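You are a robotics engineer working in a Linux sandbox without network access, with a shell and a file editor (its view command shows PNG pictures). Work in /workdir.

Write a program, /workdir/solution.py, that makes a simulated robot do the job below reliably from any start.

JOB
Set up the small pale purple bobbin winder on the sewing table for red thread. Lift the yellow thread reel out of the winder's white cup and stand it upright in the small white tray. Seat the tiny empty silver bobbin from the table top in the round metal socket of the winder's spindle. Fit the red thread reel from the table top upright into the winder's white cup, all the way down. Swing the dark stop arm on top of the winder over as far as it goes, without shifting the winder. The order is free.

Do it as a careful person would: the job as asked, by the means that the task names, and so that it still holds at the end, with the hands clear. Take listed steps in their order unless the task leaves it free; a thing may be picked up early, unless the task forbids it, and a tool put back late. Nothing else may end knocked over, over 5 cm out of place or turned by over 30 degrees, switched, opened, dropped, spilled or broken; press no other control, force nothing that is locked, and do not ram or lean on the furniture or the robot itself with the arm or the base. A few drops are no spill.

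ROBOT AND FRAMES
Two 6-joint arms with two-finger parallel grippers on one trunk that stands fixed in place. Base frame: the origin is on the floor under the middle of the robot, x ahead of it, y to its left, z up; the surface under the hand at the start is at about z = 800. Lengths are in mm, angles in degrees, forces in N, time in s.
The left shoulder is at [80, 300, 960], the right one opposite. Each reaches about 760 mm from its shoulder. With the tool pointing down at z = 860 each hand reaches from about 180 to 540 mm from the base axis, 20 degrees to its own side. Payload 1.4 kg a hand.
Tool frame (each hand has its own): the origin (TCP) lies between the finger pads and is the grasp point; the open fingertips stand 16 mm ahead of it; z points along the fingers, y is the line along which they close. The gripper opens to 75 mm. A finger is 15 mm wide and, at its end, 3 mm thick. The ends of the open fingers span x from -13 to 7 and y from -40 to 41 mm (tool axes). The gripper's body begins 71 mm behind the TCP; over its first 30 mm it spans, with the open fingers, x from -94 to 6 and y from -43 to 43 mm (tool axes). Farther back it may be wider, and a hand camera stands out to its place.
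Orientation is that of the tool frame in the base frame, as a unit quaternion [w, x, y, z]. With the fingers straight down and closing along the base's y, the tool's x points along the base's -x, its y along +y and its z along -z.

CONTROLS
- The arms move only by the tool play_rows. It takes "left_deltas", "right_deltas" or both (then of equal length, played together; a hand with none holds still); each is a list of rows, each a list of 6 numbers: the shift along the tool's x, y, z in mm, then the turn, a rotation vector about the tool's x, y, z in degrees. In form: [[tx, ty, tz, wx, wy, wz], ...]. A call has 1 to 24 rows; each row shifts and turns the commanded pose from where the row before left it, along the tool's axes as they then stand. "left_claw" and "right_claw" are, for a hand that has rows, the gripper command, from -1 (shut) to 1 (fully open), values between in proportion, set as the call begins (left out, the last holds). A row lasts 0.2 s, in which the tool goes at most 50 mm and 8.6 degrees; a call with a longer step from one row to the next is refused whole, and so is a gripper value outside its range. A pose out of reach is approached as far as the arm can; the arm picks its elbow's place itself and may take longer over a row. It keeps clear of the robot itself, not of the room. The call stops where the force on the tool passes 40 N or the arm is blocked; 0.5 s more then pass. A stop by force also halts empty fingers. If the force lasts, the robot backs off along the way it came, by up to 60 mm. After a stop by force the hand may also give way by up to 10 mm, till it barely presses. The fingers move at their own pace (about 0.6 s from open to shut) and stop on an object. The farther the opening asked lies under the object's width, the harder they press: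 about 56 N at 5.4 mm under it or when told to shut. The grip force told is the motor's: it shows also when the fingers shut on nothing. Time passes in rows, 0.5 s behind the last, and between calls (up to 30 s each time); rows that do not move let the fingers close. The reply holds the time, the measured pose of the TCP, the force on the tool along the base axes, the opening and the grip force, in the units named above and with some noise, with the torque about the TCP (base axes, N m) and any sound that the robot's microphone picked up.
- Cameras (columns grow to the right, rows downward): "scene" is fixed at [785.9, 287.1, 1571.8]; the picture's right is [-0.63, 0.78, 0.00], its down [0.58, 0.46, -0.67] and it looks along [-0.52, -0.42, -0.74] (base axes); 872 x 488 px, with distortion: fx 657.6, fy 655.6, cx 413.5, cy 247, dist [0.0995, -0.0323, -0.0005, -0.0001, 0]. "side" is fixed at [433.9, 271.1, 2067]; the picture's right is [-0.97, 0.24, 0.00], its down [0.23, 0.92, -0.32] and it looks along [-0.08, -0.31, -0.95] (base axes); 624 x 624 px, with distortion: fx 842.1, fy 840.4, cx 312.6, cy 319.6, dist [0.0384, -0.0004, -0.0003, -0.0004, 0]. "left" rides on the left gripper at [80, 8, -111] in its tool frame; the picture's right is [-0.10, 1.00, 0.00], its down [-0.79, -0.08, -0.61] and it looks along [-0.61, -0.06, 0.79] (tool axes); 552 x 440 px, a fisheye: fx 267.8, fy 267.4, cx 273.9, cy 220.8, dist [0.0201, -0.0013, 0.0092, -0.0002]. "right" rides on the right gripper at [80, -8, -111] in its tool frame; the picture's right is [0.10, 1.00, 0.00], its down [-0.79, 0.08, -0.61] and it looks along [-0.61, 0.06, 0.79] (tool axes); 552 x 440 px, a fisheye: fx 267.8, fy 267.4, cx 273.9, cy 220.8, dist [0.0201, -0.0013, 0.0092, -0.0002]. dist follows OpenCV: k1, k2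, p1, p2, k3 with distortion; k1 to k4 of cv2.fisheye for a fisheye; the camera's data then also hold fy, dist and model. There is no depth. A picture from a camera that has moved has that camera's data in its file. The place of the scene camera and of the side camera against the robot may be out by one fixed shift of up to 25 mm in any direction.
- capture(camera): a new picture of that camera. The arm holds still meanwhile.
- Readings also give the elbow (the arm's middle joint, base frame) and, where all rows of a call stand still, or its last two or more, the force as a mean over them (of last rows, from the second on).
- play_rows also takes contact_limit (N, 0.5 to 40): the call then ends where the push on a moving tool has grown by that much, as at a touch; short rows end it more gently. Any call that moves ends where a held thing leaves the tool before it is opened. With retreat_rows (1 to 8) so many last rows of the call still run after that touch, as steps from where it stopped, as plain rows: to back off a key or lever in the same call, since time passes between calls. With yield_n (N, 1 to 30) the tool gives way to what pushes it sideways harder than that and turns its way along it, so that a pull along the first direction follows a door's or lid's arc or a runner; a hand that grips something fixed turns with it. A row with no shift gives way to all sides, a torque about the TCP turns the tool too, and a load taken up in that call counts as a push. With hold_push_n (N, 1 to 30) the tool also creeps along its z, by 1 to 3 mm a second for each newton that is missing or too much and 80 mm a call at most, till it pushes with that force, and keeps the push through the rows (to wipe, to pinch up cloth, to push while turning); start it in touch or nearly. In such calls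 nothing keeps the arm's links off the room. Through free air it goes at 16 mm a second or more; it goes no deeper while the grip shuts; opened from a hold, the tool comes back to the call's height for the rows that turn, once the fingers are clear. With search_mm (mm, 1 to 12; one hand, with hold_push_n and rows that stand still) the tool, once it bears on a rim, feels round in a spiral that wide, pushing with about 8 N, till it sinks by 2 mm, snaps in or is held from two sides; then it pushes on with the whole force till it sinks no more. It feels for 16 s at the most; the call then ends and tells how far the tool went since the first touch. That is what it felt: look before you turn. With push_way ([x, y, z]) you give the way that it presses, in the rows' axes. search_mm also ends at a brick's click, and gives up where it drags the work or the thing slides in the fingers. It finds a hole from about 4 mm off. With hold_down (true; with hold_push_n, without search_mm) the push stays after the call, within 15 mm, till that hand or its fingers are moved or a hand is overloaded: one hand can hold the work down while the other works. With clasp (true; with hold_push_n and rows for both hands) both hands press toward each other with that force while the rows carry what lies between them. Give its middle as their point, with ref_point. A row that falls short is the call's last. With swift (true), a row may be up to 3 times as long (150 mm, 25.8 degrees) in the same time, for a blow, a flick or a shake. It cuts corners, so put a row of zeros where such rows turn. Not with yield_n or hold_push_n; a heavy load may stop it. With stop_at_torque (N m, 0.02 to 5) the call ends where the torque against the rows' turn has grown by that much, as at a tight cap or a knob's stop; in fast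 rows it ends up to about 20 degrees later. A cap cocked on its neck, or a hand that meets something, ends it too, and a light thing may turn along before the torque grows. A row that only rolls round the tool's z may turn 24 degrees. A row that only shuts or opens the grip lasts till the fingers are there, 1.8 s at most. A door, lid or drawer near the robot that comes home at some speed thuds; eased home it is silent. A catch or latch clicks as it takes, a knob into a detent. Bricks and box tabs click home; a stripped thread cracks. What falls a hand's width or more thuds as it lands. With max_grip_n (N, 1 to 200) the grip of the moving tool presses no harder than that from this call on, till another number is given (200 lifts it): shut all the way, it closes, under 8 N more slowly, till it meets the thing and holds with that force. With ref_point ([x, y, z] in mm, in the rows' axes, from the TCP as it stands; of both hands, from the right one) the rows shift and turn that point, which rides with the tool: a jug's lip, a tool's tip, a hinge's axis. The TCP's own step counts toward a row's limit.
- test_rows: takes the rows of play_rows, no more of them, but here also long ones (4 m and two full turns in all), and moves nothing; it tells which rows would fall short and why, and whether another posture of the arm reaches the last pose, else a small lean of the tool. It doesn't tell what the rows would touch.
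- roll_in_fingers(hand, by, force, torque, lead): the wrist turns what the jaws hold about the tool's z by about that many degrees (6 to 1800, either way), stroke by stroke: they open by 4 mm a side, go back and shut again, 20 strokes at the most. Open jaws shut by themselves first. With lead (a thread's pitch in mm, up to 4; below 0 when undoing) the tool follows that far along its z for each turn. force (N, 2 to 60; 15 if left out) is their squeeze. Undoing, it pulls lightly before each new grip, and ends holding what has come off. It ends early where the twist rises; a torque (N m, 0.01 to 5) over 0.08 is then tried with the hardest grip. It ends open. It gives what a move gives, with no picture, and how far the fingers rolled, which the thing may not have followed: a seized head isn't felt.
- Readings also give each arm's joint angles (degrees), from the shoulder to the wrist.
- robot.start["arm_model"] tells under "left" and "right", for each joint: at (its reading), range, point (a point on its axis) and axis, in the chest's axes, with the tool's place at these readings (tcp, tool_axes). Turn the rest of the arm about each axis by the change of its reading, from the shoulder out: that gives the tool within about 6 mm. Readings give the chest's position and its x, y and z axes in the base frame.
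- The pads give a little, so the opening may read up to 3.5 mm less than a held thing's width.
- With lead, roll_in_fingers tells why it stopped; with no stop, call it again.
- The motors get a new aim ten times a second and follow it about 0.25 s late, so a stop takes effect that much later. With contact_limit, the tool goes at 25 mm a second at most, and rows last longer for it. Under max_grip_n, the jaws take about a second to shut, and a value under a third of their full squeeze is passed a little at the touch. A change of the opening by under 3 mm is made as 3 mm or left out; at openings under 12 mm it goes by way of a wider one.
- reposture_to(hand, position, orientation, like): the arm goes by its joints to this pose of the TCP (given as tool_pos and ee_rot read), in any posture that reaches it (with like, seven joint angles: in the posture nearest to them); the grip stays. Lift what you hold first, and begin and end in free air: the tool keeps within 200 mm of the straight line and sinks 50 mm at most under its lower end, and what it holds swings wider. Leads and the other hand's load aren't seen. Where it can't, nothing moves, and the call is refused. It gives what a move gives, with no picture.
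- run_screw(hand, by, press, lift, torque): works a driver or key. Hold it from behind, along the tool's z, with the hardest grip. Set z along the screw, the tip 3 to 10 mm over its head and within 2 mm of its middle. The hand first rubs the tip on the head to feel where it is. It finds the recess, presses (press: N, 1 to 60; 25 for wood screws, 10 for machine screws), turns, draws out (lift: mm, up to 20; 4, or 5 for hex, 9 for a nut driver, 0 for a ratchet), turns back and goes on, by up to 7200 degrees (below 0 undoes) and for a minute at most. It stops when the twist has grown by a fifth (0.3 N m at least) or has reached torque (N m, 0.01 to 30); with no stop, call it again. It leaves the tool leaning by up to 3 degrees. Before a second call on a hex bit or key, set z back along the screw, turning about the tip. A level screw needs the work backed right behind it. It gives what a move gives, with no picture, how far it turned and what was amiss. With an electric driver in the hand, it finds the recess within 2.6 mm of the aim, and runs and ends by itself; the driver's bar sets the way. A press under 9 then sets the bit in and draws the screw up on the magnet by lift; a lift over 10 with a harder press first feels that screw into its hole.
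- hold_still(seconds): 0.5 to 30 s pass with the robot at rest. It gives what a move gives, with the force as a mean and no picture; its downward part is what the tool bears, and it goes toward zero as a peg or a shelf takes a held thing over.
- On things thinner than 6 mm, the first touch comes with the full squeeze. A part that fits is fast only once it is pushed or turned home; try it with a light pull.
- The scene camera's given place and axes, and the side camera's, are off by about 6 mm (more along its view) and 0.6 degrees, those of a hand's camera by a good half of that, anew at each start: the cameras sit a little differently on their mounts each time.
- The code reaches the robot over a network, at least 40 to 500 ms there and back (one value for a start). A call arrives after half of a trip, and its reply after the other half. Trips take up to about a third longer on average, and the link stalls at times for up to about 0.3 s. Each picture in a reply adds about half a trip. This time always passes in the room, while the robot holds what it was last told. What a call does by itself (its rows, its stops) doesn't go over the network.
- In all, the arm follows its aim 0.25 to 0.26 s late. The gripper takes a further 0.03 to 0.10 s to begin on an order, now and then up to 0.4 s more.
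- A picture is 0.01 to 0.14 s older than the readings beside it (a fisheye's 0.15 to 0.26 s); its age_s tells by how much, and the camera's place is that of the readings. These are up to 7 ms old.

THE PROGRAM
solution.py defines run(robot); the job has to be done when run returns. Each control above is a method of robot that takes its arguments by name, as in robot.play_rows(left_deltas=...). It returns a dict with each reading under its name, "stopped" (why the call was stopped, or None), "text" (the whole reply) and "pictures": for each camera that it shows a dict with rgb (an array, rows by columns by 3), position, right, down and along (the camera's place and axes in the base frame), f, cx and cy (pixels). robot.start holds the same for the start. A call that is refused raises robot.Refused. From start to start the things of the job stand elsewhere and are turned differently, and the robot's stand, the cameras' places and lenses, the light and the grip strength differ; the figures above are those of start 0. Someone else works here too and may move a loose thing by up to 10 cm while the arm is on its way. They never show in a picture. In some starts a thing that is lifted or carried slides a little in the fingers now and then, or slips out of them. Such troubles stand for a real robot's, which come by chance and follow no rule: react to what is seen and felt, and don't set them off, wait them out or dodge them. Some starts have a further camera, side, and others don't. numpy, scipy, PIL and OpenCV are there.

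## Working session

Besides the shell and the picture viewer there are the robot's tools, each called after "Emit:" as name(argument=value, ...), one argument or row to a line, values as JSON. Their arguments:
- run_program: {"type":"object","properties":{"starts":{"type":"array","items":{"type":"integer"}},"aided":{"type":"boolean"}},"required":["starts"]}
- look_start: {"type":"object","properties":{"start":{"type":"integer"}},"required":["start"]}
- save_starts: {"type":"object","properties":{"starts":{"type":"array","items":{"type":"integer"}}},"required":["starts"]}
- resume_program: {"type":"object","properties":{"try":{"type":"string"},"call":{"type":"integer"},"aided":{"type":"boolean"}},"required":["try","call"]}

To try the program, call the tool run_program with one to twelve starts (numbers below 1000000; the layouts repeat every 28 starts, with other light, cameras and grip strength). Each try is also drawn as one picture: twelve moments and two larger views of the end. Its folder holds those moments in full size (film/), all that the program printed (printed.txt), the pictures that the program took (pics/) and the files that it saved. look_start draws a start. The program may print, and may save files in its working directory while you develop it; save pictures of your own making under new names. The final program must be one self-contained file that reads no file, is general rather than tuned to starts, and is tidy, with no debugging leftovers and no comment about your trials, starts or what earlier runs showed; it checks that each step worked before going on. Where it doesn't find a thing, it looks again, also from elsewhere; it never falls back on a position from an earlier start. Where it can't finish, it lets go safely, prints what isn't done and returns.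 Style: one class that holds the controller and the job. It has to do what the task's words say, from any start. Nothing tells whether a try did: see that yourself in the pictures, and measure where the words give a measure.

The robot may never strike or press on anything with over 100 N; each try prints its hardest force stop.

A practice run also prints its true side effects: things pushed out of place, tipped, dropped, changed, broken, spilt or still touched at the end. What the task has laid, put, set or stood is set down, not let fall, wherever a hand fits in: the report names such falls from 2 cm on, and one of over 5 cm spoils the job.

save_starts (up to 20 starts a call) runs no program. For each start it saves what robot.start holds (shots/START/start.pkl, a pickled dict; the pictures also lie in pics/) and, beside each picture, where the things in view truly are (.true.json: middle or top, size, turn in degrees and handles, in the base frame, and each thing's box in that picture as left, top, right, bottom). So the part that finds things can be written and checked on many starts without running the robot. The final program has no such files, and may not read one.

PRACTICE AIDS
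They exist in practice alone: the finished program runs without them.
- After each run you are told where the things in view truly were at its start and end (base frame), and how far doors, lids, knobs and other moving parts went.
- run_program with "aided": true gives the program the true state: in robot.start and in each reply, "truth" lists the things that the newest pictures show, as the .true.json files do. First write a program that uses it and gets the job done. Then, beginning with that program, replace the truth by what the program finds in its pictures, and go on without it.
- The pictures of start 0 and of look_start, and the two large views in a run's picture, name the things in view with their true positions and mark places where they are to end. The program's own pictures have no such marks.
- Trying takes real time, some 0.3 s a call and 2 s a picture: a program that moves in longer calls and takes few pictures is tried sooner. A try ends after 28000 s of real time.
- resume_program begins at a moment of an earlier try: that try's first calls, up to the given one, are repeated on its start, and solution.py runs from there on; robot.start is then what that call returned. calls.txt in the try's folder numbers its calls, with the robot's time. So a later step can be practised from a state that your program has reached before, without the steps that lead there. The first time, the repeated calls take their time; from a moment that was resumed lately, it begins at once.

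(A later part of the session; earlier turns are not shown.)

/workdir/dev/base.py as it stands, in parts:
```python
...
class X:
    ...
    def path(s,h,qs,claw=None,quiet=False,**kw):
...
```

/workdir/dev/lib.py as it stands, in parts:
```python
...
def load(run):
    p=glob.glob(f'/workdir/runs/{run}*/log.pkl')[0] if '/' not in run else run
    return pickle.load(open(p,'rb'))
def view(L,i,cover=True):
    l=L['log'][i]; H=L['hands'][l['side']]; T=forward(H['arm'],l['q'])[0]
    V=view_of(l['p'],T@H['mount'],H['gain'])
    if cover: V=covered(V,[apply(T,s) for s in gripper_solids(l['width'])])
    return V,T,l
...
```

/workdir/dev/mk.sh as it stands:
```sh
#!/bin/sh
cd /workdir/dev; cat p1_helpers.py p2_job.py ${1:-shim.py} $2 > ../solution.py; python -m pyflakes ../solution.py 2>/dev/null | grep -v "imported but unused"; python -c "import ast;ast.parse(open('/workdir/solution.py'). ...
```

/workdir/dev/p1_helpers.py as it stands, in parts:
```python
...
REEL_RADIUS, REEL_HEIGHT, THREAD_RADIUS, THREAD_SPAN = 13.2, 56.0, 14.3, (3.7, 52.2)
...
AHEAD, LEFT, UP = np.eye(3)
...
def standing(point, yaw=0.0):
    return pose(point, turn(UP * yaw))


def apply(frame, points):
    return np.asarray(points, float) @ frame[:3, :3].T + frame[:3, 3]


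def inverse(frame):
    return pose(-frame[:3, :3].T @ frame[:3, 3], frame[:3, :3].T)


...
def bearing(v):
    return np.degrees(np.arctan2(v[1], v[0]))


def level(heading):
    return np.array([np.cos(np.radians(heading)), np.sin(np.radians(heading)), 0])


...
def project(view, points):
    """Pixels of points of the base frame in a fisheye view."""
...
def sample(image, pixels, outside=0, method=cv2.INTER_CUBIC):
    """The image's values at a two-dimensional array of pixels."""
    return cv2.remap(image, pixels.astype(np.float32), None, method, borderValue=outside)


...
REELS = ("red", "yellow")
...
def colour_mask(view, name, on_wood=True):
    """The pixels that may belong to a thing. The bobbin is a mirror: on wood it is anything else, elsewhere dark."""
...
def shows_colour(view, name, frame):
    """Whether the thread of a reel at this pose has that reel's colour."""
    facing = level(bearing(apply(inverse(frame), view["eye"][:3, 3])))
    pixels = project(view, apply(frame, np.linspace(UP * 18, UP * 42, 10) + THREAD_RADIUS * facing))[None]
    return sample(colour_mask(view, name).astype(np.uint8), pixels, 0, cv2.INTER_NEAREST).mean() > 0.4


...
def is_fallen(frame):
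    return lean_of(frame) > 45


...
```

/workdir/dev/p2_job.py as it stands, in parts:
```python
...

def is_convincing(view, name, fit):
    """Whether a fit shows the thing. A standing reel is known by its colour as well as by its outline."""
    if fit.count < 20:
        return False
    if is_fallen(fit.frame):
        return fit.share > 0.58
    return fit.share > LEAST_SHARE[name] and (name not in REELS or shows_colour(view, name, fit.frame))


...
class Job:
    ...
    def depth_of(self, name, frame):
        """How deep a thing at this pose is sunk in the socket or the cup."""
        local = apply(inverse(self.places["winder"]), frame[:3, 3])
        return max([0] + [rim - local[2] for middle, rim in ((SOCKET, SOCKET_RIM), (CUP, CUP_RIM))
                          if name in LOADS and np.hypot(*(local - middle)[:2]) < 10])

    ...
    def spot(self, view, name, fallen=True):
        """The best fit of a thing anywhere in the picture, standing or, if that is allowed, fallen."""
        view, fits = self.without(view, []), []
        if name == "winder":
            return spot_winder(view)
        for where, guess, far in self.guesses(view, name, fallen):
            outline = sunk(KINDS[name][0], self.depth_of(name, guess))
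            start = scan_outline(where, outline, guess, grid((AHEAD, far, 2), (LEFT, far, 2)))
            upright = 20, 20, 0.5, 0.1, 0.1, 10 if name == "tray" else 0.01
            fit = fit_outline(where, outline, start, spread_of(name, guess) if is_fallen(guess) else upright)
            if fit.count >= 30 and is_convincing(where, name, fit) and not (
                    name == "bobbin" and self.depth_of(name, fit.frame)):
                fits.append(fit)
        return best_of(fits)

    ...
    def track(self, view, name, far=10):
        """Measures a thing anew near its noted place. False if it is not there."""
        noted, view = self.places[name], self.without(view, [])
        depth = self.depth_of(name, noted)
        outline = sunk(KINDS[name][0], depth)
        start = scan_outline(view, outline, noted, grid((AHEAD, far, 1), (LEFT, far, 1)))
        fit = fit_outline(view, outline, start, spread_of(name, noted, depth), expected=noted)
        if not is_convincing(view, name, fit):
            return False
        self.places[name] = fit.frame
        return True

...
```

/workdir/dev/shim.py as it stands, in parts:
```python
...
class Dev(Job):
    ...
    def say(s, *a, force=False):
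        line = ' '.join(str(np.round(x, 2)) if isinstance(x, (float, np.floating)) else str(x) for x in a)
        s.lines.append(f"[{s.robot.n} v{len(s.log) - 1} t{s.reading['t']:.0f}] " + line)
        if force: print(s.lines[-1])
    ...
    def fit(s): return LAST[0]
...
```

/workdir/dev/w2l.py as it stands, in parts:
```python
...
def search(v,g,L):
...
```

View /workdir/dev/m.png

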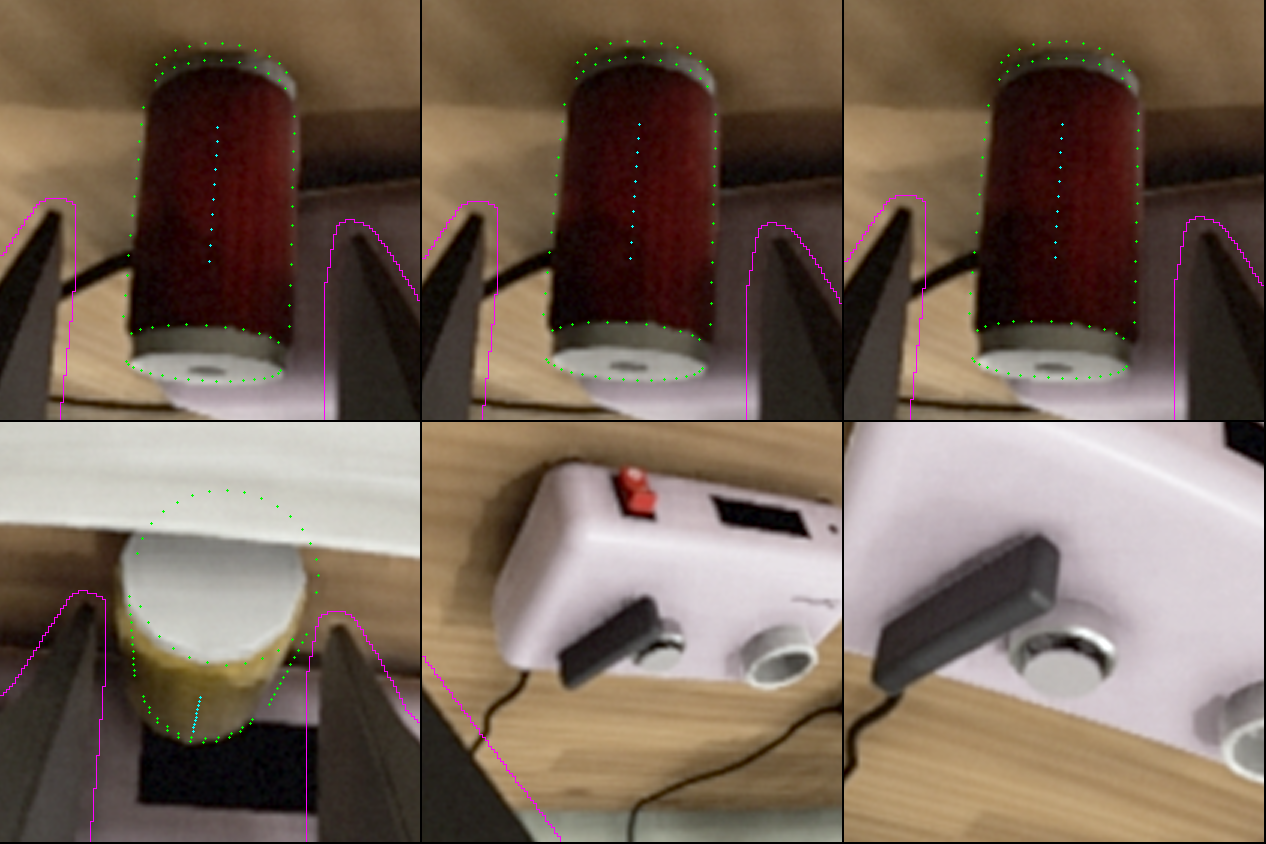

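```bash
cd /workdir/dev; python - <<'E'
s=open('p1_helpers.py').read()
s=s.replace('''    """Whether the thread of a reel at this pose has that reel's colour."""
''','''    """Whether the thread of a reel at this pose has that reel's colour, even in the hand's shade."""
''')
s=s.replace('''    return sample(colour_mask(view, name).astype(np.uint8), pixels, 0, cv2.INTER_NEAREST).mean() > 0.4
''','''    mask = colour_mask({**view, "rgb": 3 * view["rgb"]}, name)
    return sample(mask.astype(np.uint8), pixels, 0, cv2.INTER_NEAREST).mean() > 0.4
''')
open('p1_helpers.py','w').write(s)
s=open('p2_job.py').read()
s=s.replace('''def is_convincing(view, name, fit):
    """Whether a fit shows the thing. A standing reel is known by its colour as well as by its outline."""
    if fit.count < 20:
        return False
    if is_fallen(fit.frame):
        return fit.share > 0.58
''','''def is_convincing(view, name, fit, expected):
    """Whether a fit shows the thing; less is asked where it is expected. A standing reel needs its colour, too."""
    if fit.count < (20 if expected else 30):
        return False
    if is_fallen(fit.frame):
        return fit.share > (0.45 if expected else 0.58)
''')
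s=s.replace('''            if fit.count >= 30 and is_convincing(where, name, fit) and not (
                    name == "bobbin" and self.depth_of(name, fit.frame)):
''','''            if is_convincing(where, name, fit, expected=False) and not (
                    name == "bobbin" and self.depth_of(name, fit.frame)):
''')
s=s.replace('''        if not is_convincing(view, name, fit):
''','''        if not is_convincing(view, name, fit, expected=True):
''')
open('p2_job.py','w').write(s)
E
cat > w33.py <<'E'
from lib import *
import re,os
from multiprocessing import Pool
def one(d):
    try: L=load(d+'/log.pkl'); lines=open(d+'/say.txt').read().split('\n')
    except Exception: return []
    out=[]
    for ln in lines:
        m=re.match(r'\[\d+ v(\d+) t\d+\] track (red|yellow) (True|False) \[([^]]*)\] \[[^]]*\] \(([\d.]+), (\d+)\)',ln)
        if not m or float(m[5])<0.45 or re.search(r'lean (8|9)\d',ln): continue
        i,nm=int(m[1]),m[2]; f=standing([float(x) for x in m[4].split()])
        try: V,T,l=view(L,i,False)
        except Exception: continue
        facing=level(bearing(apply(inverse(f),V["eye"][:3,3])))
        px=project(V,apply(f,np.linspace(UP*18,UP*42,10)+THREAD_RADIUS*facing))[None]
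        sh=[sample(colour_mask({**V,'rgb':k*V['rgb']},n).astype(np.uint8),px,0,cv2.INTER_NEAREST).mean() for k,n in ((1,nm),(3,nm),(3,'red' if nm=='yellow' else 'yellow'))]
        out.append((os.path.basename(d),i,nm,float(m[5]),*sh,np.median(sample(V['rgb'],px)[0],0).round().tolist()))
    return out
if __name__=='__main__':
    D=sorted(glob.glob('/workdir/runs/01[5-9]_*')+glob.glob('/workdir/runs/02*_*'))
    R=[r for o in Pool(4).map(one,D) for r in o]
    print(len(D),len(R))
    for nm in REELS:
        a=np.array([r[3:7] for r in R if r[2]==nm]); print(nm,len(a),'old<=.4',(a[:,1]<=.4).sum(),'new<=.4',(a[:,2]<=.4).sum(),'new<.8',(a[:,2]<.8).sum(),'other>.4',(a[:,3]>.4).sum(),'share pct',np.percentile(a[:,0],[0,1,5,50]))
    for r in R:
        if r[5]<.8 or r[6]>.2: print(r)
E
python w33.py | head -40
```

```text
56 663
red 329 old<=.4 4 new<=.4 1 new<.8 3 other>.4 0 share pct [0.54 0.6  0.69 0.85]
yellow 334 old<=.4 3 new<=.4 3 new<.8 5 other>.4 0 share pct [0.45 0.56 0.61 0.77]
('020_start32', 38, 'yellow', 0.77, np.float64(0.6), np.float64(0.6), np.float64(0.0), [146.0, 115.0, 44.0])
('020_start32', 57, 'yellow', 0.77, np.float64(0.6), np.float64(0.7), np.float64(0.0), [140.0, 110.0, 41.0])
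('021_start29', 274, 'red', 0.54, np.float64(0.0), np.float64(0.0), np.float64(0.0), [93.0, 82.0, 67.0])
('023_start29', 82, 'red', 0.61, np.float64(0.7), np.float64(0.7), np.float64(0.0), [45.0, 5.0, 5.0])
('023_start29', 117, 'red', 0.62, np.float64(0.7), np.float64(0.7), np.float64(0.0), [50.0, 5.0, 4.0])
('023_start36', 30, 'yellow', 0.73, np.float64(0.0), np.float64(0.0), np.float64(0.0), [100.0, 73.0, 44.0])
('023_start36', 31, 'yellow', 0.65, np.float64(0.0), np.float64(0.0), np.float64(0.0), [65.0, 53.0, 36.0])
('023_start36', 32, 'yellow', 0.62, np.float64(0.0), np.float64(0.0), np.float64(0.0), [82.0, 60.0, 43.0])
```

```bash
cd /workdir/dev; ./mk.sh; cp p1_helpers.py p1_v025.py; cp p2_job.py p2_v025.py
```

```text
(no output)
```

Emit:
run_program(
  starts=[60,75,68,57,59,63,66,70,73,78,81,83],
)

```text
start 60: the program ran to its end; ended at 203 s after 183 calls; force stops 0; side effects: none; picture: runs/025_start60/film.png
truly, at the start (base frame, mm): thread reel middle [590.0, -85.0, 883.0], turned 90.0 degrees; bobbin tray top [420.0, -160.0, 803.0], turned 90.0 degrees; empty bobbin middle [347.0, 55.0, 806.0], turned 110.0 degrees; winder spindle top [590.0, -160.0, 858.0], turned -90.0 degrees; thread reel middle [516.0, -437.0, 828.0], turned 26.0 degrees; winder reel cup top [590.0, -85.0, 855.0], turned -90.0 degrees; bobbin winder stop arm middle [580.0, -203.0, 867.0], turned to 0.0 degrees (shut 0.0, open 25.0); bobbin tray middle [420.0, -160.0, 807.0], turned 90.0 degrees; bobbin winder power switch middle [520.0, -195.0, 829.0], turned to -0.0 degrees (shut 0.0, open 24.0); wound bobbin middle [575.0, 300.0, 866.0], turned 90.0 degrees; sewing machine power switch middle [535.0, 140.0, 832.0], turned to -0.0 degrees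 (shut 0.0, open 24.0); bobbin winder spindle middle [590.0, -160.0, 858.0], turned to -0.0 degrees (shut 0.0, open 360.0); sewing machine stitch dial middle [590.0, 160.0, 940.0], turned to -60.0 degrees (shut -60.0, open 60.0); bobbin winder middle [580.0, -140.0, 834.0], turned -90.0 degrees; sewing machine middle [642.0, 328.0, 953.0], turned -90.0 degrees; sewing machine start key middle [598.0, 430.0, 975.0], slid to -0.0 (shut 0.0, open 3.0)
truly, at the end (base frame, mm): thread reel middle [425.0, -158.0, 832.0], turned 93.0 degrees; bobbin tray top [422.0, -159.0, 803.0], turned 90.0 degrees; empty bobbin middle [590.0, -160.0, 864.0], turned 74.0 degrees; winder spindle top [590.0, -160.0, 858.0], turned -74.0 degrees; thread reel middle [588.0, -86.0, 883.0], turned 81.0 degrees; winder reel cup top [590.0, -85.0, 855.0], turned -90.0 degrees; bobbin winder stop arm middle [583.0, -191.0, 867.0], turned to 25.0 degrees (shut 0.0, open 25.0); bobbin tray middle [422.0, -159.0, 807.0], turned 90.0 degrees; bobbin winder power switch middle [520.0, -195.0, 829.0], turned to -0.0 degrees (shut 0.0, open 24.0); sewing machine start key middle [598.0, 430.0, 975.0], slid to -0.0 (shut 0.0, open 3.0); bobbin winder spindle middle [590.0, -160.0, 858.0], turned to 15.7 degrees (shut 0.0, open 360.0); bobbin winder middle [580.0, -140.0, 834.0], turned -90.0 degrees; wound bobbin middle [575.0, 300.0, 866.0], turned 90.0 degrees; sewing machine needle bar middle [638.0, 430.0, 917.0], slid to -0.0 (shut 0.0, open 18.0); sewing machine presser foot middle [656.0, 470.0, 914.0], slid to 11.9 (shut 0.0, open 12.0); sewing machine middle [642.0, 328.0, 953.0], turned -90.0 degrees
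truly, parts that move: bobbin winder stop arm turns from 0 (shut) to 25 (open) degrees: 0 at the start, 0 to 25 on the way, 25 at the end; bobbin winder power switch turns from 0 (shut) to 24 (open) degrees: -0 at the start, -0 to -0 on the way, -0 at the end; sewing machine power switch turns from 0 (shut) to 24 (open) degrees: -0 at the start, -0 to -0 on the way, -0 at the end; bobbin winder spindle turns from 0 (shut) to 360 (open) degrees: -0 at the start, -0 to 15.7 on the way, 15.7 at the end; sewing machine stitch dial turns from -60 (shut) to 60 (open) degrees: -60 at the start, -60 to -60 on the way, -60 at the end; sewing machine start key slides from 0 (shut) to 3 (open) mm: -0 at the start, -0 to -0 on the way, -0 at the end; sewing machine needle bar slides from 0 (shut) to 18 (open) mm: -0 at the start, -0 to -0 on the way, -0 at the end; sewing machine presser foot slides from 0 (shut) to 12 (open) mm: 11.9 at the start, 11.9 to 11.9 on the way, 11.9 at the end
[23 v6 t37] < pick bobbin False

start 75: the program ran to its end; ended at 194 s after 166 calls; force stops 0; side effects: none; picture: runs/025_start75/film.png
truly, at the start (base frame, mm): thread reel middle [540.0, -35.0, 883.0], turned 90.0 degrees; bobbin tray top [370.0, -110.0, 803.0], turned 90.0 degrees; empty bobbin middle [385.0, 62.0, 806.0], turned 5.0 degrees; winder spindle top [540.0, -110.0, 858.0], turned -90.0 degrees; thread reel middle [463.0, -397.0, 828.0], turned 119.0 degrees; winder reel cup top [540.0, -35.0, 855.0], turned -90.0 degrees; bobbin winder stop arm middle [530.0, -153.0, 867.0], turned to 0.0 degrees (shut 0.0, open 25.0); wound bobbin middle [525.0, 350.0, 866.0], turned 90.0 degrees; sewing machine power switch middle [485.0, 190.0, 832.0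], turned to -0.0 degrees (shut 0.0, open 24.0); sewing machine stitch dial middle [540.0, 210.0, 940.0], turned to -60.0 degrees (shut -60.0, open 60.0); bobbin winder power switch middle [470.0, -145.0, 829.0], turned to -0.0 degrees (shut 0.0, open 24.0); sewing machine middle [592.0, 378.0, 953.0], turned -90.0 degrees; bobbin tray middle [370.0, -110.0, 807.0], turned 90.0 degrees; sewing machine speed dial middle [540.0, 205.0, 1040.0], turned to -60.0 degrees (shut -60.0, open 60.0); bobbin winder spindle middle [540.0, -110.0, 858.0], turned to -0.0 degrees (shut 0.0, open 360.0); sewing machine start key middle [548.0, 480.0, 975.0], slid to -0.0 (shut 0.0, open 3.0)
truly, at the end (base frame, mm): thread reel middle [376.0, -106.0, 832.0], turned 92.0 degrees; bobbin tray top [373.0, -108.0, 803.0], turned 90.0 degrees; empty bobbin middle [541.0, -110.0, 864.0], turned -12.0 degrees; winder spindle top [540.0, -110.0, 858.0], turned -106.0 degrees; thread reel middle [538.0, -37.0, 883.0], turned -164.0 degrees; winder reel cup top [540.0, -35.0, 855.0], turned -90.0 degrees; bobbin winder stop arm middle [533.0, -141.0, 867.0], turned to 25.0 degrees (shut 0.0, open 25.0); bobbin winder power switch middle [470.0, -145.0, 829.0], turned to -0.0 degrees (shut 0.0, open 24.0); bobbin tray middle [373.0, -108.0, 807.0], turned 90.0 degrees; sewing machine start key middle [548.0, 480.0, 975.0], slid to -0.0 (shut 0.0, open 3.0); wound bobbin middle [525.0, 350.0, 866.0], turned 90.0 degrees; bobbin winder spindle middle [540.0, -110.0, 858.0], turned to -16.2 degrees (shut 0.0, open 360.0); sewing machine needle bar middle [588.0, 480.0, 917.0], slid to -0.0 (shut 0.0, open 18.0); bobbin winder middle [530.0, -90.0, 834.0], turned -90.0 degrees; sewing machine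 middle [592.0, 378.0, 953.0], turned -90.0 degrees; sewing machine stitch dial middle [540.0, 210.0, 940.0], turned to -60.0 degrees (shut -60.0, open 60.0)
truly, parts that move: bobbin winder stop arm turns from 0 (shut) to 25 (open) degrees: 0 at the start, 0 to 25 on the way, 25 at the end; sewing machine power switch turns from 0 (shut) to 24 (open) degrees: -0 at the start, -0 to -0 on the way, -0 at the end; sewing machine stitch dial turns from -60 (shut) to 60 (open) degrees: -60 at the start, -60 to -60 on the way, -60 at the end; bobbin winder power switch turns from 0 (shut) to 24 (open) degrees: -0 at the start, -0 to -0 on the way, -0 at the end; sewing machine speed dial turns from -60 (shut) to 60 (open) degrees: -60 at the start, -60 to -60 on the way, -60 at the end; bobbin winder spindle turns from 0 (shut) to 360 (open) degrees: -0 at the start, -16.2 to -0 on the way, -16.2 at the end; sewing machine start key slides from 0 (shut) to 3 (open) mm: -0 at the start, -0 to -0 on the way, -0 at the end; sewing machine needle bar slides from 0 (shut) to 18 (open) mm: -0 at the start, -0 to -0 on the way, -0 at the end

start 68: the program ran to its end; ended at 208 s after 199 calls; force stops 0; side effects: none; picture: runs/025_start68/film.png
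truly, at the start (base frame, mm): thread reel middle [540.0, -35.0, 883.0], turned 90.0 degrees; bobbin tray top [370.0, -110.0, 803.0], turned 90.0 degrees; empty bobbin middle [344.0, 24.0, 806.0], turned -87.0 degrees; winder spindle top [540.0, -110.0, 858.0], turned -90.0 degrees; thread reel middle [548.0, -214.0, 828.0], turned 170.0 degrees; winder reel cup top [540.0, -35.0, 855.0], turned -90.0 degrees; bobbin winder stop arm middle [530.0, -153.0, 867.0], turned to 0.0 degrees (shut 0.0, open 25.0); wound bobbin middle [525.0, 350.0, 866.0], turned 90.0 degrees; sewing machine power switch middle [485.0, 190.0, 832.0], turned to -0.0 degrees (shut 0.0, open 24.0); sewing machine stitch dial middle [540.0, 210.0, 940.0], turned to -60.0 degrees (shut -60.0, open 60.0); bobbin winder power switch middle [470.0, -145.0, 829.0], turned to -0.0 degrees (shut 0.0, open 24.0); sewing machine middle [592.0, 378.0, 953.0], turned -90.0 degrees; bobbin tray middle [370.0, -110.0, 807.0], turned 90.0 degrees; sewing machine speed dial middle [540.0, 205.0, 1040.0], turned to -60.0 degrees (shut -60.0, open 60.0); bobbin winder spindle middle [540.0, -110.0, 858.0], turned to -0.0 degrees (shut 0.0, open 360.0); sewing machine start key middle [548.0, 480.0, 975.0], slid to -0.0 (shut 0.0, open 3.0)
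truly, at the end (base frame, mm): thread reel middle [374.0, -106.0, 832.0], turned 93.0 degrees; bobbin tray top [371.0, -109.0, 803.0], turned 90.0 degrees; empty bobbin middle [541.0, -110.0, 864.0], turned -116.0 degrees; winder spindle top [540.0, -110.0, 858.0], turned -82.0 degrees; thread reel middle [538.0, -35.0, 883.0], turned 138.0 degrees; winder reel cup top [540.0, -35.0, 855.0], turned -90.0 degrees; bobbin winder stop arm middle [533.0, -141.0, 867.0], turned to 25.0 degrees (shut 0.0, open 25.0); bobbin winder power switch middle [470.0, -145.0, 829.0], turned to -0.0 degrees (shut 0.0, open 24.0); bobbin tray middle [371.0, -109.0, 807.0], turned 90.0 degrees; sewing machine start key middle [548.0, 480.0, 975.0], slid to -0.0 (shut 0.0, open 3.0); wound bobbin middle [525.0, 350.0, 866.0], turned 90.0 degrees; bobbin winder spindle middle [540.0, -110.0, 858.0], turned to 8.0 degrees (shut 0.0, open 360.0); sewing machine needle bar middle [588.0, 480.0, 917.0], slid to -0.0 (shut 0.0, open 18.0); sewing machine middle [592.0, 378.0, 953.0], turned -90.0 degrees; bobbin winder middle [530.0, -90.0, 834.0], turned -90.0 degrees; sewing machine stitch dial middle [540.0, 210.0, 940.0], turned to -60.0 degrees (shut -60.0, open 60.0)
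truly, parts that move: bobbin winder stop arm turns from 0 (shut) to 25 (open) degrees: 0 at the start, 0 to 25 on the way, 25 at the end; sewing machine power switch turns from 0 (shut) to 24 (open) degrees: -0 at the start, -0 to -0 on the way, -0 at the end; sewing machine stitch dial turns from -60 (shut) to 60 (open) degrees: -60 at the start, -60 to -60 on the way, -60 at the end; bobbin winder power switch turns from 0 (shut) to 24 (open) degrees: -0 at the start, -0 to -0 on the way, -0 at the end; sewing machine speed dial turns from -60 (shut) to 60 (open) degrees: -60 at the start, -60 to -60 on the way, -60 at the end; bobbin winder spindle turns from 0 (shut) to 360 (open) degrees: -0 at the start, -0 to 8 on the way, 8 at the end; sewing machine start key slides from 0 (shut) to 3 (open) mm: -0 at the start, -0 to -0 on the way, -0 at the end; sewing machine needle bar slides from 0 (shut) to 18 (open) mm: -0 at the start, -0 to -0 on the way, -0 at the end

start 57: the program ran to its end; ended at 258 s after 185 calls; force stops 0; side effects: none; picture: runs/025_start57/film.png
truly, at the start (base frame, mm): thread reel middle [590.0, -35.0, 883.0], turned 90.0 degrees; bobbin tray top [420.0, -110.0, 803.0], turned 90.0 degrees; empty bobbin middle [562.0, 32.0, 806.0], turned -93.0 degrees; winder spindle top [590.0, -110.0, 858.0], turned -90.0 degrees; thread reel middle [580.0, -342.0, 828.0], turned 19.0 degrees; winder reel cup top [590.0, -35.0, 855.0], turned -90.0 degrees; bobbin winder stop arm middle [580.0, -153.0, 867.0], turned to 0.0 degrees (shut 0.0, open 25.0); sewing machine power switch middle [535.0, 190.0, 832.0], turned to -0.0 degrees (shut 0.0, open 24.0); wound bobbin middle [575.0, 350.0, 866.0], turned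 90.0 degrees; bobbin winder power switch middle [520.0, -145.0, 829.0], turned to -0.0 degrees (shut 0.0, open 24.0); bobbin tray middle [420.0, -110.0, 807.0], turned 90.0 degrees; sewing machine stitch dial middle [590.0, 210.0, 940.0], turned to -60.0 degrees (shut -60.0, open 60.0); sewing machine middle [642.0, 378.0, 953.0], turned -90.0 degrees; sewing machine speed dial middle [590.0, 205.0, 1040.0], turned to -60.0 degrees (shut -60.0, open 60.0); bobbin winder spindle middle [590.0, -110.0, 858.0], turned to -0.0 degrees (shut 0.0, open 360.0); sewing machine start key middle [598.0, 480.0, 975.0], slid to -0.0 (shut 0.0, open 3.0)
truly, at the end (base frame, mm): thread reel middle [422.0, -107.0, 832.0], turned 92.0 degrees; bobbin tray top [420.0, -110.0, 803.0], turned 90.0 degrees; empty bobbin middle [590.0, -110.0, 864.0], turned -50.0 degrees; winder spindle top [590.0, -110.0, 858.0], turned -98.0 degrees; thread reel middle [589.0, -34.0, 883.0], turned 50.0 degrees; winder reel cup top [590.0, -35.0, 855.0], turned -90.0 degrees; bobbin winder stop arm middle [583.0, -141.0, 867.0], turned to 25.0 degrees (shut 0.0, open 25.0); bobbin tray middle [420.0, -110.0, 807.0], turned 90.0 degrees; bobbin winder power switch middle [520.0, -145.0, 829.0], turned to -0.0 degrees (shut 0.0, open 24.0); sewing machine start key middle [598.0, 480.0, 975.0], slid to -0.0 (shut 0.0, open 3.0); wound bobbin middle [575.0, 350.0, 866.0], turned 90.0 degrees; bobbin winder spindle middle [590.0, -110.0, 858.0], turned to -7.6 degrees (shut 0.0, open 360.0); bobbin winder middle [580.0, -90.0, 834.0], turned -90.0 degrees; sewing machine needle bar middle [638.0, 480.0, 917.0], slid to -0.0 (shut 0.0, open 18.0); sewing machine power switch middle [535.0, 190.0,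 832.0], turned to -0.0 degrees (shut 0.0, open 24.0); sewing machine middle [642.0, 378.0, 953.0], turned -90.0 degrees
truly, parts that move: bobbin winder stop arm turns from 0 (shut) to 25 (open) degrees: 0 at the start, 0 to 25 on the way, 25 at the end; sewing machine power switch turns from 0 (shut) to 24 (open) degrees: -0 at the start, -0 to -0 on the way, -0 at the end; bobbin winder power switch turns from 0 (shut) to 24 (open) degrees: -0 at the start, -0 to -0 on the way, -0 at the end; sewing machine stitch dial turns from -60 (shut) to 60 (open) degrees: -60 at the start, -60 to -60 on the way, -60 at the end; sewing machine speed dial turns from -60 (shut) to 60 (open) degrees: -60 at the start, -60 to -60 on the way, -60 at the end; bobbin winder spindle turns from 0 (shut) to 360 (open) degrees: -0 at the start, -7.7 to -0 on the way, -7.6 at the end; sewing machine start key slides from 0 (shut) to 3 (open) mm: -0 at the start, -0 to -0 on the way, -0 at the end; sewing machine needle bar slides from 0 (shut) to 18 (open) mm: -0 at the start, -0 to -0 on the way, -0 at the end

start 59: the program ran to its end; ended at 205 s after 187 calls; force stops 0; side effects: none; picture: runs/025_start59/film.png
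truly, at the start (base frame, mm): thread reel middle [590.0, -35.0, 883.0], turned 90.0 degrees; bobbin tray top [420.0, -110.0, 803.0], turned 90.0 degrees; empty bobbin middle [503.0, 145.0, 806.0], turned 61.0 degrees; winder spindle top [590.0, -110.0, 858.0], turned -90.0 degrees; thread reel middle [345.0, -313.0, 828.0], turned 163.0 degrees; winder reel cup top [590.0, -35.0, 855.0], turned -90.0 degrees; bobbin winder stop arm middle [580.0, -153.0, 867.0], turned to 0.0 degrees (shut 0.0, open 25.0); sewing machine power switch middle [535.0, 190.0, 832.0], turned to -0.0 degrees (shut 0.0, open 24.0); wound bobbin middle [575.0, 350.0, 866.0], turned 90.0 degrees; bobbin winder power switch middle [520.0, -145.0, 829.0], turned to -0.0 degrees (shut 0.0, open 24.0); bobbin tray middle [420.0, -110.0, 807.0], turned 90.0 degrees; sewing machine stitch dial middle [590.0, 210.0, 940.0], turned to -60.0 degrees (shut -60.0, open 60.0); sewing machine middle [642.0, 378.0, 953.0], turned -90.0 degrees; sewing machine speed dial middle [590.0, 205.0, 1040.0], turned to -60.0 degrees (shut -60.0, open 60.0); bobbin winder spindle middle [590.0, -110.0, 858.0], turned to -0.0 degrees (shut 0.0, open 360.0); bobbin winder middle [580.0, -90.0, 834.0], turned -90.0 degrees
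truly, at the end (base frame, mm): thread reel middle [426.0, -106.0, 832.0], turned 92.0 degrees; bobbin tray top [420.0, -110.0, 803.0], turned 90.0 degrees; empty bobbin middle [591.0, -110.0, 864.0], turned 37.0 degrees; winder spindle top [590.0, -110.0, 858.0], turned -94.0 degrees; thread reel middle [589.0, -36.0, 883.0], turned -168.0 degrees; winder reel cup top [590.0, -35.0, 855.0], turned -90.0 degrees; bobbin winder stop arm middle [583.0, -141.0, 867.0], turned to 25.0 degrees (shut 0.0, open 25.0); bobbin tray middle [420.0, -110.0, 807.0], turned 90.0 degrees; bobbin winder power switch middle [520.0, -145.0, 829.0], turned to -0.0 degrees (shut 0.0, open 24.0); wound bobbin middle [575.0, 350.0, 866.0], turned 90.0 degrees; sewing machine start key middle [598.0, 480.0, 975.0], slid to -0.0 (shut 0.0, open 3.0); bobbin winder spindle middle [590.0, -110.0, 858.0], turned to -3.6 degrees (shut 0.0, open 360.0); bobbin winder middle [580.0, -90.0, 834.0], turned -90.0 degrees; sewing machine power switch middle [535.0, 190.0, 832.0], turned to -0.0 degrees (shut 0.0, open 24.0); sewing machine needle bar middle [638.0, 480.0, 917.0], slid to -0.0 (shut 0.0, open 18.0); sewing machine stitch dial middle [590.0, 210.0, 940.0], turned to -60.0 degrees (shut -60.0, open 60.0)
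truly, parts that move: bobbin winder stop arm turns from 0 (shut) to 25 (open) degrees: 0 at the start, 0 to 25 on the way, 25 at the end; sewing machine power switch turns from 0 (shut) to 24 (open) degrees: -0 at the start, -0 to -0 on the way, -0 at the end; bobbin winder power switch turns from 0 (shut) to 24 (open) degrees: -0 at the start, -0 to -0 on the way, -0 at the end; sewing machine stitch dial turns from -60 (shut) to 60 (open) degrees: -60 at the start, -60 to -60 on the way, -60 at the end; sewing machine speed dial turns from -60 (shut) to 60 (open) degrees: -60 at the start, -60 to -60 on the way, -60 at the end; bobbin winder spindle turns from 0 (shut) to 360 (open) degrees: -0 at the start, -3.9 to -0 on the way, -3.6 at the end; sewing machine start key slides from 0 (shut) to 3 (open) mm: -0 at the start, -0 to -0 on the way, -0 at the end; sewing machine needle bar slides from 0 (shut) to 18 (open) mm: -0 at the start, -0 to -0 on the way, -0 at the end
[23 v6 t32] < pick bobbin False

start 63: the program ran to its end; ended at 339 s after 244 calls; force stops 0; side effects: none; picture: runs/025_start63/film.png
truly, at the start (base frame, mm): thread reel middle [540.0, -35.0, 883.0], turned 90.0 degrees; bobbin tray top [370.0, -110.0, 803.0], turned 90.0 degrees; empty bobbin middle [444.0, 135.0, 806.0], turned 92.0 degrees; winder spindle top [540.0, -110.0, 858.0], turned -90.0 degrees; thread reel middle [530.0, -304.0, 828.0], turned -5.0 degrees; winder reel cup top [540.0, -35.0, 855.0], turned -90.0 degrees; bobbin winder stop arm middle [530.0, -153.0, 867.0], turned to 0.0 degrees (shut 0.0, open 25.0); wound bobbin middle [525.0, 350.0, 866.0], turned 90.0 degrees; sewing machine power switch middle [485.0, 190.0, 832.0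], turned to -0.0 degrees (shut 0.0, open 24.0); sewing machine stitch dial middle [540.0, 210.0, 940.0], turned to -60.0 degrees (shut -60.0, open 60.0); bobbin winder power switch middle [470.0, -145.0, 829.0], turned to -0.0 degrees (shut 0.0, open 24.0); sewing machine middle [592.0, 378.0, 953.0], turned -90.0 degrees; bobbin tray middle [370.0, -110.0, 807.0], turned 90.0 degrees; sewing machine speed dial middle [540.0, 205.0, 1040.0], turned to -60.0 degrees (shut -60.0, open 60.0); bobbin winder spindle middle [540.0, -110.0, 858.0], turned to -0.0 degrees (shut 0.0, open 360.0); sewing machine start key middle [548.0, 480.0, 975.0], slid to -0.0 (shut 0.0, open 3.0)
truly, at the end (base frame, mm): thread reel middle [374.0, -108.0, 832.0], turned 93.0 degrees; bobbin tray top [371.0, -109.0, 803.0], turned 90.0 degrees; empty bobbin middle [540.0, -109.0, 864.0], turned 93.0 degrees; winder spindle top [540.0, -110.0, 858.0], turned -81.0 degrees; thread reel middle [538.0, -35.0, 883.0], turned 24.0 degrees; winder reel cup top [540.0, -35.0, 855.0], turned -90.0 degrees; bobbin winder stop arm middle [533.0, -141.0, 867.0], turned to 25.0 degrees (shut 0.0, open 25.0); bobbin winder power switch middle [470.0, -145.0, 829.0], turned to -0.0 degrees (shut 0.0, open 24.0); bobbin tray middle [371.0, -109.0, 807.0], turned 90.0 degrees; sewing machine start key middle [548.0, 480.0, 975.0], slid to -0.0 (shut 0.0, open 3.0); wound bobbin middle [525.0, 350.0, 866.0], turned 90.0 degrees; bobbin winder spindle middle [540.0, -110.0, 858.0], turned to 9.0 degrees (shut 0.0, open 360.0); sewing machine needle bar middle [588.0, 480.0, 917.0], slid to -0.0 (shut 0.0, open 18.0); bobbin winder middle [530.0, -90.0, 834.0], turned -90.0 degrees; sewing machine middle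 [592.0, 378.0, 953.0], turned -90.0 degrees; sewing machine stitch dial middle [540.0, 210.0, 940.0], turned to -60.0 degrees (shut -60.0, open 60.0)
truly, parts that move: bobbin winder stop arm turns from 0 (shut) to 25 (open) degrees: 0 at the start, 0 to 25 on the way, 25 at the end; sewing machine power switch turns from 0 (shut) to 24 (open) degrees: -0 at the start, -0 to -0 on the way, -0 at the end; sewing machine stitch dial turns from -60 (shut) to 60 (open) degrees: -60 at the start, -60 to -60 on the way, -60 at the end; bobbin winder power switch turns from 0 (shut) to 24 (open) degrees: -0 at the start, -0 to -0 on the way, -0 at the end; sewing machine speed dial turns from -60 (shut) to 60 (open) degrees: -60 at the start, -60 to -60 on the way, -60 at the end; bobbin winder spindle turns from 0 (shut) to 360 (open) degrees: -0 at the start, -0.8 to 9.2 on the way, 9 at the end; sewing machine start key slides from 0 (shut) to 3 (open) mm: -0 at the start, -0 to -0 on the way, -0 at the end; sewing machine needle bar slides from 0 (shut) to 18 (open) mm: -0 at the start, -0 to -0 on the way, -0 at the end
[25 v7 t42] < pick bobbin False

start 66: the program ran to its end; ended at 255 s after 197 calls; force stops 0; side effects: none; picture: runs/025_start66/film.png
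truly, at the start (base frame, mm): thread reel middle [590.0, -35.0, 883.0], turned 90.0 degrees; bobbin tray top [420.0, -110.0, 803.0], turned 90.0 degrees; empty bobbin middle [421.0, 129.0, 806.0], turned 99.0 degrees; winder spindle top [590.0, -110.0, 858.0], turned -90.0 degrees; thread reel middle [419.0, -253.0, 828.0], turned -116.0 degrees; winder reel cup top [590.0, -35.0, 855.0], turned -90.0 degrees; bobbin winder stop arm middle [580.0, -153.0, 867.0], turned to 0.0 degrees (shut 0.0, open 25.0); sewing machine power switch middle [535.0, 190.0, 832.0], turned to -0.0 degrees (shut 0.0, open 24.0); bobbin winder power switch middle [520.0, -145.0, 829.0], turned to -0.0 degrees (shut 0.0, open 24.0); bobbin tray middle [420.0, -110.0, 807.0], turned 90.0 degrees; sewing machine stitch dial middle [590.0, 210.0, 940.0], turned to -60.0 degrees (shut -60.0, open 60.0); sewing machine middle [642.0, 378.0, 953.0], turned -90.0 degrees; sewing machine speed dial middle [590.0, 205.0, 1040.0], turned to -60.0 degrees (shut -60.0, open 60.0); bobbin winder spindle middle [590.0, -110.0, 858.0], turned to -0.0 degrees (shut 0.0, open 360.0); sewing machine start key middle [598.0, 480.0, 975.0], slid to -0.0 (shut 0.0, open 3.0); bobbin winder middle [580.0, -90.0, 834.0], turned -90.0 degrees
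truly, at the end (base frame, mm): thread reel middle [426.0, -106.0, 832.0], turned 92.0 degrees; bobbin tray top [420.0, -110.0, 803.0], turned 90.0 degrees; empty bobbin middle [590.0, -110.0, 864.0], turned 69.0 degrees; winder spindle top [590.0, -110.0, 858.0], turned -95.0 degrees; thread reel middle [589.0, -37.0, 883.0], turned -97.0 degrees; winder reel cup top [590.0, -35.0, 855.0], turned -90.0 degrees; bobbin winder stop arm middle [583.0, -141.0, 867.0], turned to 25.0 degrees (shut 0.0, open 25.0); bobbin tray middle [420.0, -110.0, 807.0], turned 90.0 degrees; bobbin winder power switch middle [520.0, -145.0, 829.0], turned to -0.0 degrees (shut 0.0, open 24.0); sewing machine start key middle [598.0, 480.0, 975.0], slid to -0.0 (shut 0.0, open 3.0); wound bobbin middle [575.0, 350.0, 866.0], turned 90.0 degrees; bobbin winder spindle middle [590.0, -110.0, 858.0], turned to -4.8 degrees (shut 0.0, open 360.0); bobbin winder middle [580.0, -90.0, 834.0], turned -90.0 degrees; sewing machine needle bar middle [638.0, 480.0, 917.0], slid to -0.0 (shut 0.0, open 18.0); sewing machine power switch middle [535.0, 190.0, 832.0], turned to -0.0 degrees (shut 0.0, open 24.0); sewing machine middle [642.0, 378.0, 953.0], turned -90.0 degrees
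truly, parts that move: bobbin winder stop arm turns from 0 (shut) to 25 (open) degrees: 0 at the start, 0 to 25 on the way, 25 at the end; sewing machine power switch turns from 0 (shut) to 24 (open) degrees: -0 at the start, -0 to -0 on the way, -0 at the end; bobbin winder power switch turns from 0 (shut) to 24 (open) degrees: -0 at the start, -0 to -0 on the way, -0 at the end; sewing machine stitch dial turns from -60 (shut) to 60 (open) degrees: -60 at the start, -60 to -60 on the way, -60 at the end; sewing machine speed dial turns from -60 (shut) to 60 (open) degrees: -60 at the start, -60 to -60 on the way, -60 at the end; bobbin winder spindle turns from 0 (shut) to 360 (open) degrees: -0 at the start, -9.1 to -0 on the way, -4.8 at the end; sewing machine start key slides from 0 (shut) to 3 (open) mm: -0 at the start, -0 to -0 on the way, -0 at the end; sewing machine needle bar slides from 0 (shut) to 18 (open) mm: -0 at the start, -0 to -0 on the way, -0 at the end

start 70: the program ran to its end; ended at 211 s after 170 calls; force stops 0; side effects: none; picture: runs/025_start70/film.png
truly, at the start (base frame, mm): thread reel middle [540.0, -35.0, 883.0], turned 90.0 degrees; bobbin tray top [370.0, -110.0, 803.0], turned 90.0 degrees; empty bobbin middle [336.0, 26.0, 806.0], turned -132.0 degrees; winder spindle top [540.0, -110.0, 858.0], turned -90.0 degrees; thread reel middle [310.0, -249.0, 828.0], turned 136.0 degrees; winder reel cup top [540.0, -35.0, 855.0], turned -90.0 degrees; bobbin winder stop arm middle [530.0, -153.0, 867.0], turned to 0.0 degrees (shut 0.0, open 25.0); wound bobbin middle [525.0, 350.0, 866.0], turned 90.0 degrees; sewing machine power switch middle [485.0, 190.0, 832.0], turned to -0.0 degrees (shut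 0.0, open 24.0); sewing machine stitch dial middle [540.0, 210.0, 940.0], turned to -60.0 degrees (shut -60.0, open 60.0); bobbin winder power switch middle [470.0, -145.0, 829.0], turned to -0.0 degrees (shut 0.0, open 24.0); sewing machine middle [592.0, 378.0, 953.0], turned -90.0 degrees; bobbin tray middle [370.0, -110.0, 807.0], turned 90.0 degrees; sewing machine speed dial middle [540.0, 205.0, 1040.0], turned to -60.0 degrees (shut -60.0, open 60.0); bobbin winder spindle middle [540.0, -110.0, 858.0], turned to -0.0 degrees (shut 0.0, open 360.0); sewing machine start key middle [548.0, 480.0, 975.0], slid to -0.0 (shut 0.0, open 3.0)
truly, at the end (base frame, mm): thread reel middle [374.0, -107.0, 832.0], turned 93.0 degrees; bobbin tray top [372.0, -109.0, 803.0], turned 90.0 degrees; empty bobbin middle [541.0, -110.0, 864.0], turned -161.0 degrees; winder spindle top [540.0, -110.0, 858.0], turned -86.0 degrees; thread reel middle [538.0, -35.0, 883.0], turned 154.0 degrees; winder reel cup top [540.0, -35.0, 855.0], turned -90.0 degrees; bobbin winder stop arm middle [533.0, -141.0, 867.0], turned to 25.0 degrees (shut 0.0, open 25.0); bobbin tray middle [372.0, -109.0, 807.0], turned 90.0 degrees; bobbin winder power switch middle [470.0, -145.0, 829.0], turned to -0.0 degrees (shut 0.0, open 24.0); sewing machine start key middle [548.0, 480.0, 975.0], slid to -0.0 (shut 0.0, open 3.0); wound bobbin middle [525.0, 350.0, 866.0], turned 90.0 degrees; bobbin winder spindle middle [540.0, -110.0, 858.0], turned to 3.7 degrees (shut 0.0, open 360.0); sewing machine needle bar middle [588.0, 480.0, 917.0], slid to -0.0 (shut 0.0, open 18.0); bobbin winder middle [530.0, -90.0, 834.0], turned -90.0 degrees; sewing machine middle [592.0, 378.0, 953.0], turned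 -90.0 degrees; sewing machine stitch dial middle [540.0, 210.0, 940.0], turned to -60.0 degrees (shut -60.0, open 60.0)
truly, parts that move: bobbin winder stop arm turns from 0 (shut) to 25 (open) degrees: 0 at the start, 0 to 25 on the way, 25 at the end; sewing machine power switch turns from 0 (shut) to 24 (open) degrees: -0 at the start, -0 to -0 on the way, -0 at the end; sewing machine stitch dial turns from -60 (shut) to 60 (open) degrees: -60 at the start, -60 to -60 on the way, -60 at the end; bobbin winder power switch turns from 0 (shut) to 24 (open) degrees: -0 at the start, -0 to -0 on the way, -0 at the end; sewing machine speed dial turns from -60 (shut) to 60 (open) degrees: -60 at the start, -60 to -60 on the way, -60 at the end; bobbin winder spindle turns from 0 (shut) to 360 (open) degrees: -0 at the start, -0 to 3.7 on the way, 3.7 at the end; sewing machine start key slides from 0 (shut) to 3 (open) mm: -0 at the start, -0 to -0 on the way, -0 at the end; sewing machine needle bar slides from 0 (shut) to 18 (open) mm: -0 at the start, -0 to -0 on the way, -0 at the end

start 73: the program ran to its end; ended at 225 s after 169 calls; force stops 0; side effects: none; picture: runs/025_start73/film.png
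truly, at the start (base frame, mm): thread reel middle [540.0, -35.0, 883.0], turned 90.0 degrees; bobbin tray top [370.0, -110.0, 803.0], turned 90.0 degrees; empty bobbin middle [401.0, 93.0, 806.0], turned -76.0 degrees; winder spindle top [540.0, -110.0, 858.0], turned -90.0 degrees; thread reel middle [535.0, -330.0, 828.0], turned -121.0 degrees; winder reel cup top [540.0, -35.0, 855.0], turned -90.0 degrees; bobbin winder stop arm middle [530.0, -153.0, 867.0], turned to 0.0 degrees (shut 0.0, open 25.0); wound bobbin middle [525.0, 350.0, 866.0], turned 90.0 degrees; sewing machine power switch middle [485.0, 190.0, 832.0], turned to -0.0 degrees (shut 0.0, open 24.0); sewing machine stitch dial middle [540.0, 210.0, 940.0], turned to -60.0 degrees (shut -60.0, open 60.0); bobbin winder power switch middle [470.0, -145.0, 829.0], turned to -0.0 degrees (shut 0.0, open 24.0); sewing machine middle [592.0, 378.0, 953.0], turned -90.0 degrees; bobbin tray middle [370.0, -110.0, 807.0], turned 90.0 degrees; sewing machine speed dial middle [540.0, 205.0, 1040.0], turned to -60.0 degrees (shut -60.0, open 60.0); bobbin winder spindle middle [540.0, -110.0, 858.0], turned to -0.0 degrees (shut 0.0, open 360.0); sewing machine start key middle [548.0, 480.0, 975.0], slid to -0.0 (shut 0.0, open 3.0)
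truly, at the end (base frame, mm): thread reel middle [375.0, -105.0, 832.0], turned 93.0 degrees; bobbin tray top [371.0, -109.0, 803.0], turned 90.0 degrees; empty bobbin middle [541.0, -110.0, 864.0], turned -104.0 degrees; winder spindle top [540.0, -110.0, 858.0], turned -88.0 degrees; thread reel middle [538.0, -35.0, 883.0], turned -89.0 degrees; winder reel cup top [540.0, -35.0, 855.0], turned -90.0 degrees; bobbin winder stop arm middle [533.0, -141.0, 867.0], turned to 25.0 degrees (shut 0.0, open 25.0); bobbin winder power switch middle [470.0, -145.0, 829.0], turned to -0.0 degrees (shut 0.0, open 24.0); bobbin tray middle [371.0, -109.0, 807.0], turned 90.0 degrees; sewing machine start key middle [548.0, 480.0, 975.0], slid to -0.0 (shut 0.0, open 3.0); wound bobbin middle [525.0, 350.0, 866.0], turned 90.0 degrees; sewing machine needle bar middle [588.0, 480.0, 917.0], slid to -0.0 (shut 0.0, open 18.0); bobbin winder spindle middle [540.0, -110.0, 858.0], turned to 2.0 degrees (shut 0.0, open 360.0); sewing machine middle [592.0, 378.0, 953.0], turned -90.0 degrees; sewing machine stitch dial middle [540.0, 210.0, 940.0], turned to -60.0 degrees (shut -60.0, open 60.0); bobbin winder middle [530.0, -90.0, 834.0], turned -90.0 degrees
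truly, parts that move: bobbin winder stop arm turns from 0 (shut) to 25 (open) degrees: 0 at the start, 0 to 25 on the way, 25 at the end; sewing machine power switch turns from 0 (shut) to 24 (open) degrees: -0 at the start, -0 to -0 on the way, -0 at the end; sewing machine stitch dial turns from -60 (shut) to 60 (open) degrees: -60 at the start, -60 to -60 on the way, -60 at the end; bobbin winder power switch turns from 0 (shut) to 24 (open) degrees: -0 at the start, -0 to -0 on the way, -0 at the end; sewing machine speed dial turns from -60 (shut) to 60 (open) degrees: -60 at the start, -60 to -60 on the way, -60 at the end; bobbin winder spindle turns from 0 (shut) to 360 (open) degrees: -0 at the start, -0 to 2 on the way, 2 at the end; sewing machine start key slides from 0 (shut) to 3 (open) mm: -0 at the start, -0 to -0 on the way, -0 at the end; sewing machine needle bar slides from 0 (shut) to 18 (open) mm: -0 at the start, -0 to -0 on the way, -0 at the end

start 78: the program ran to its end; ended at 268 s after 177 calls; force stops 0; side effects: none; picture: runs/025_start78/film.png
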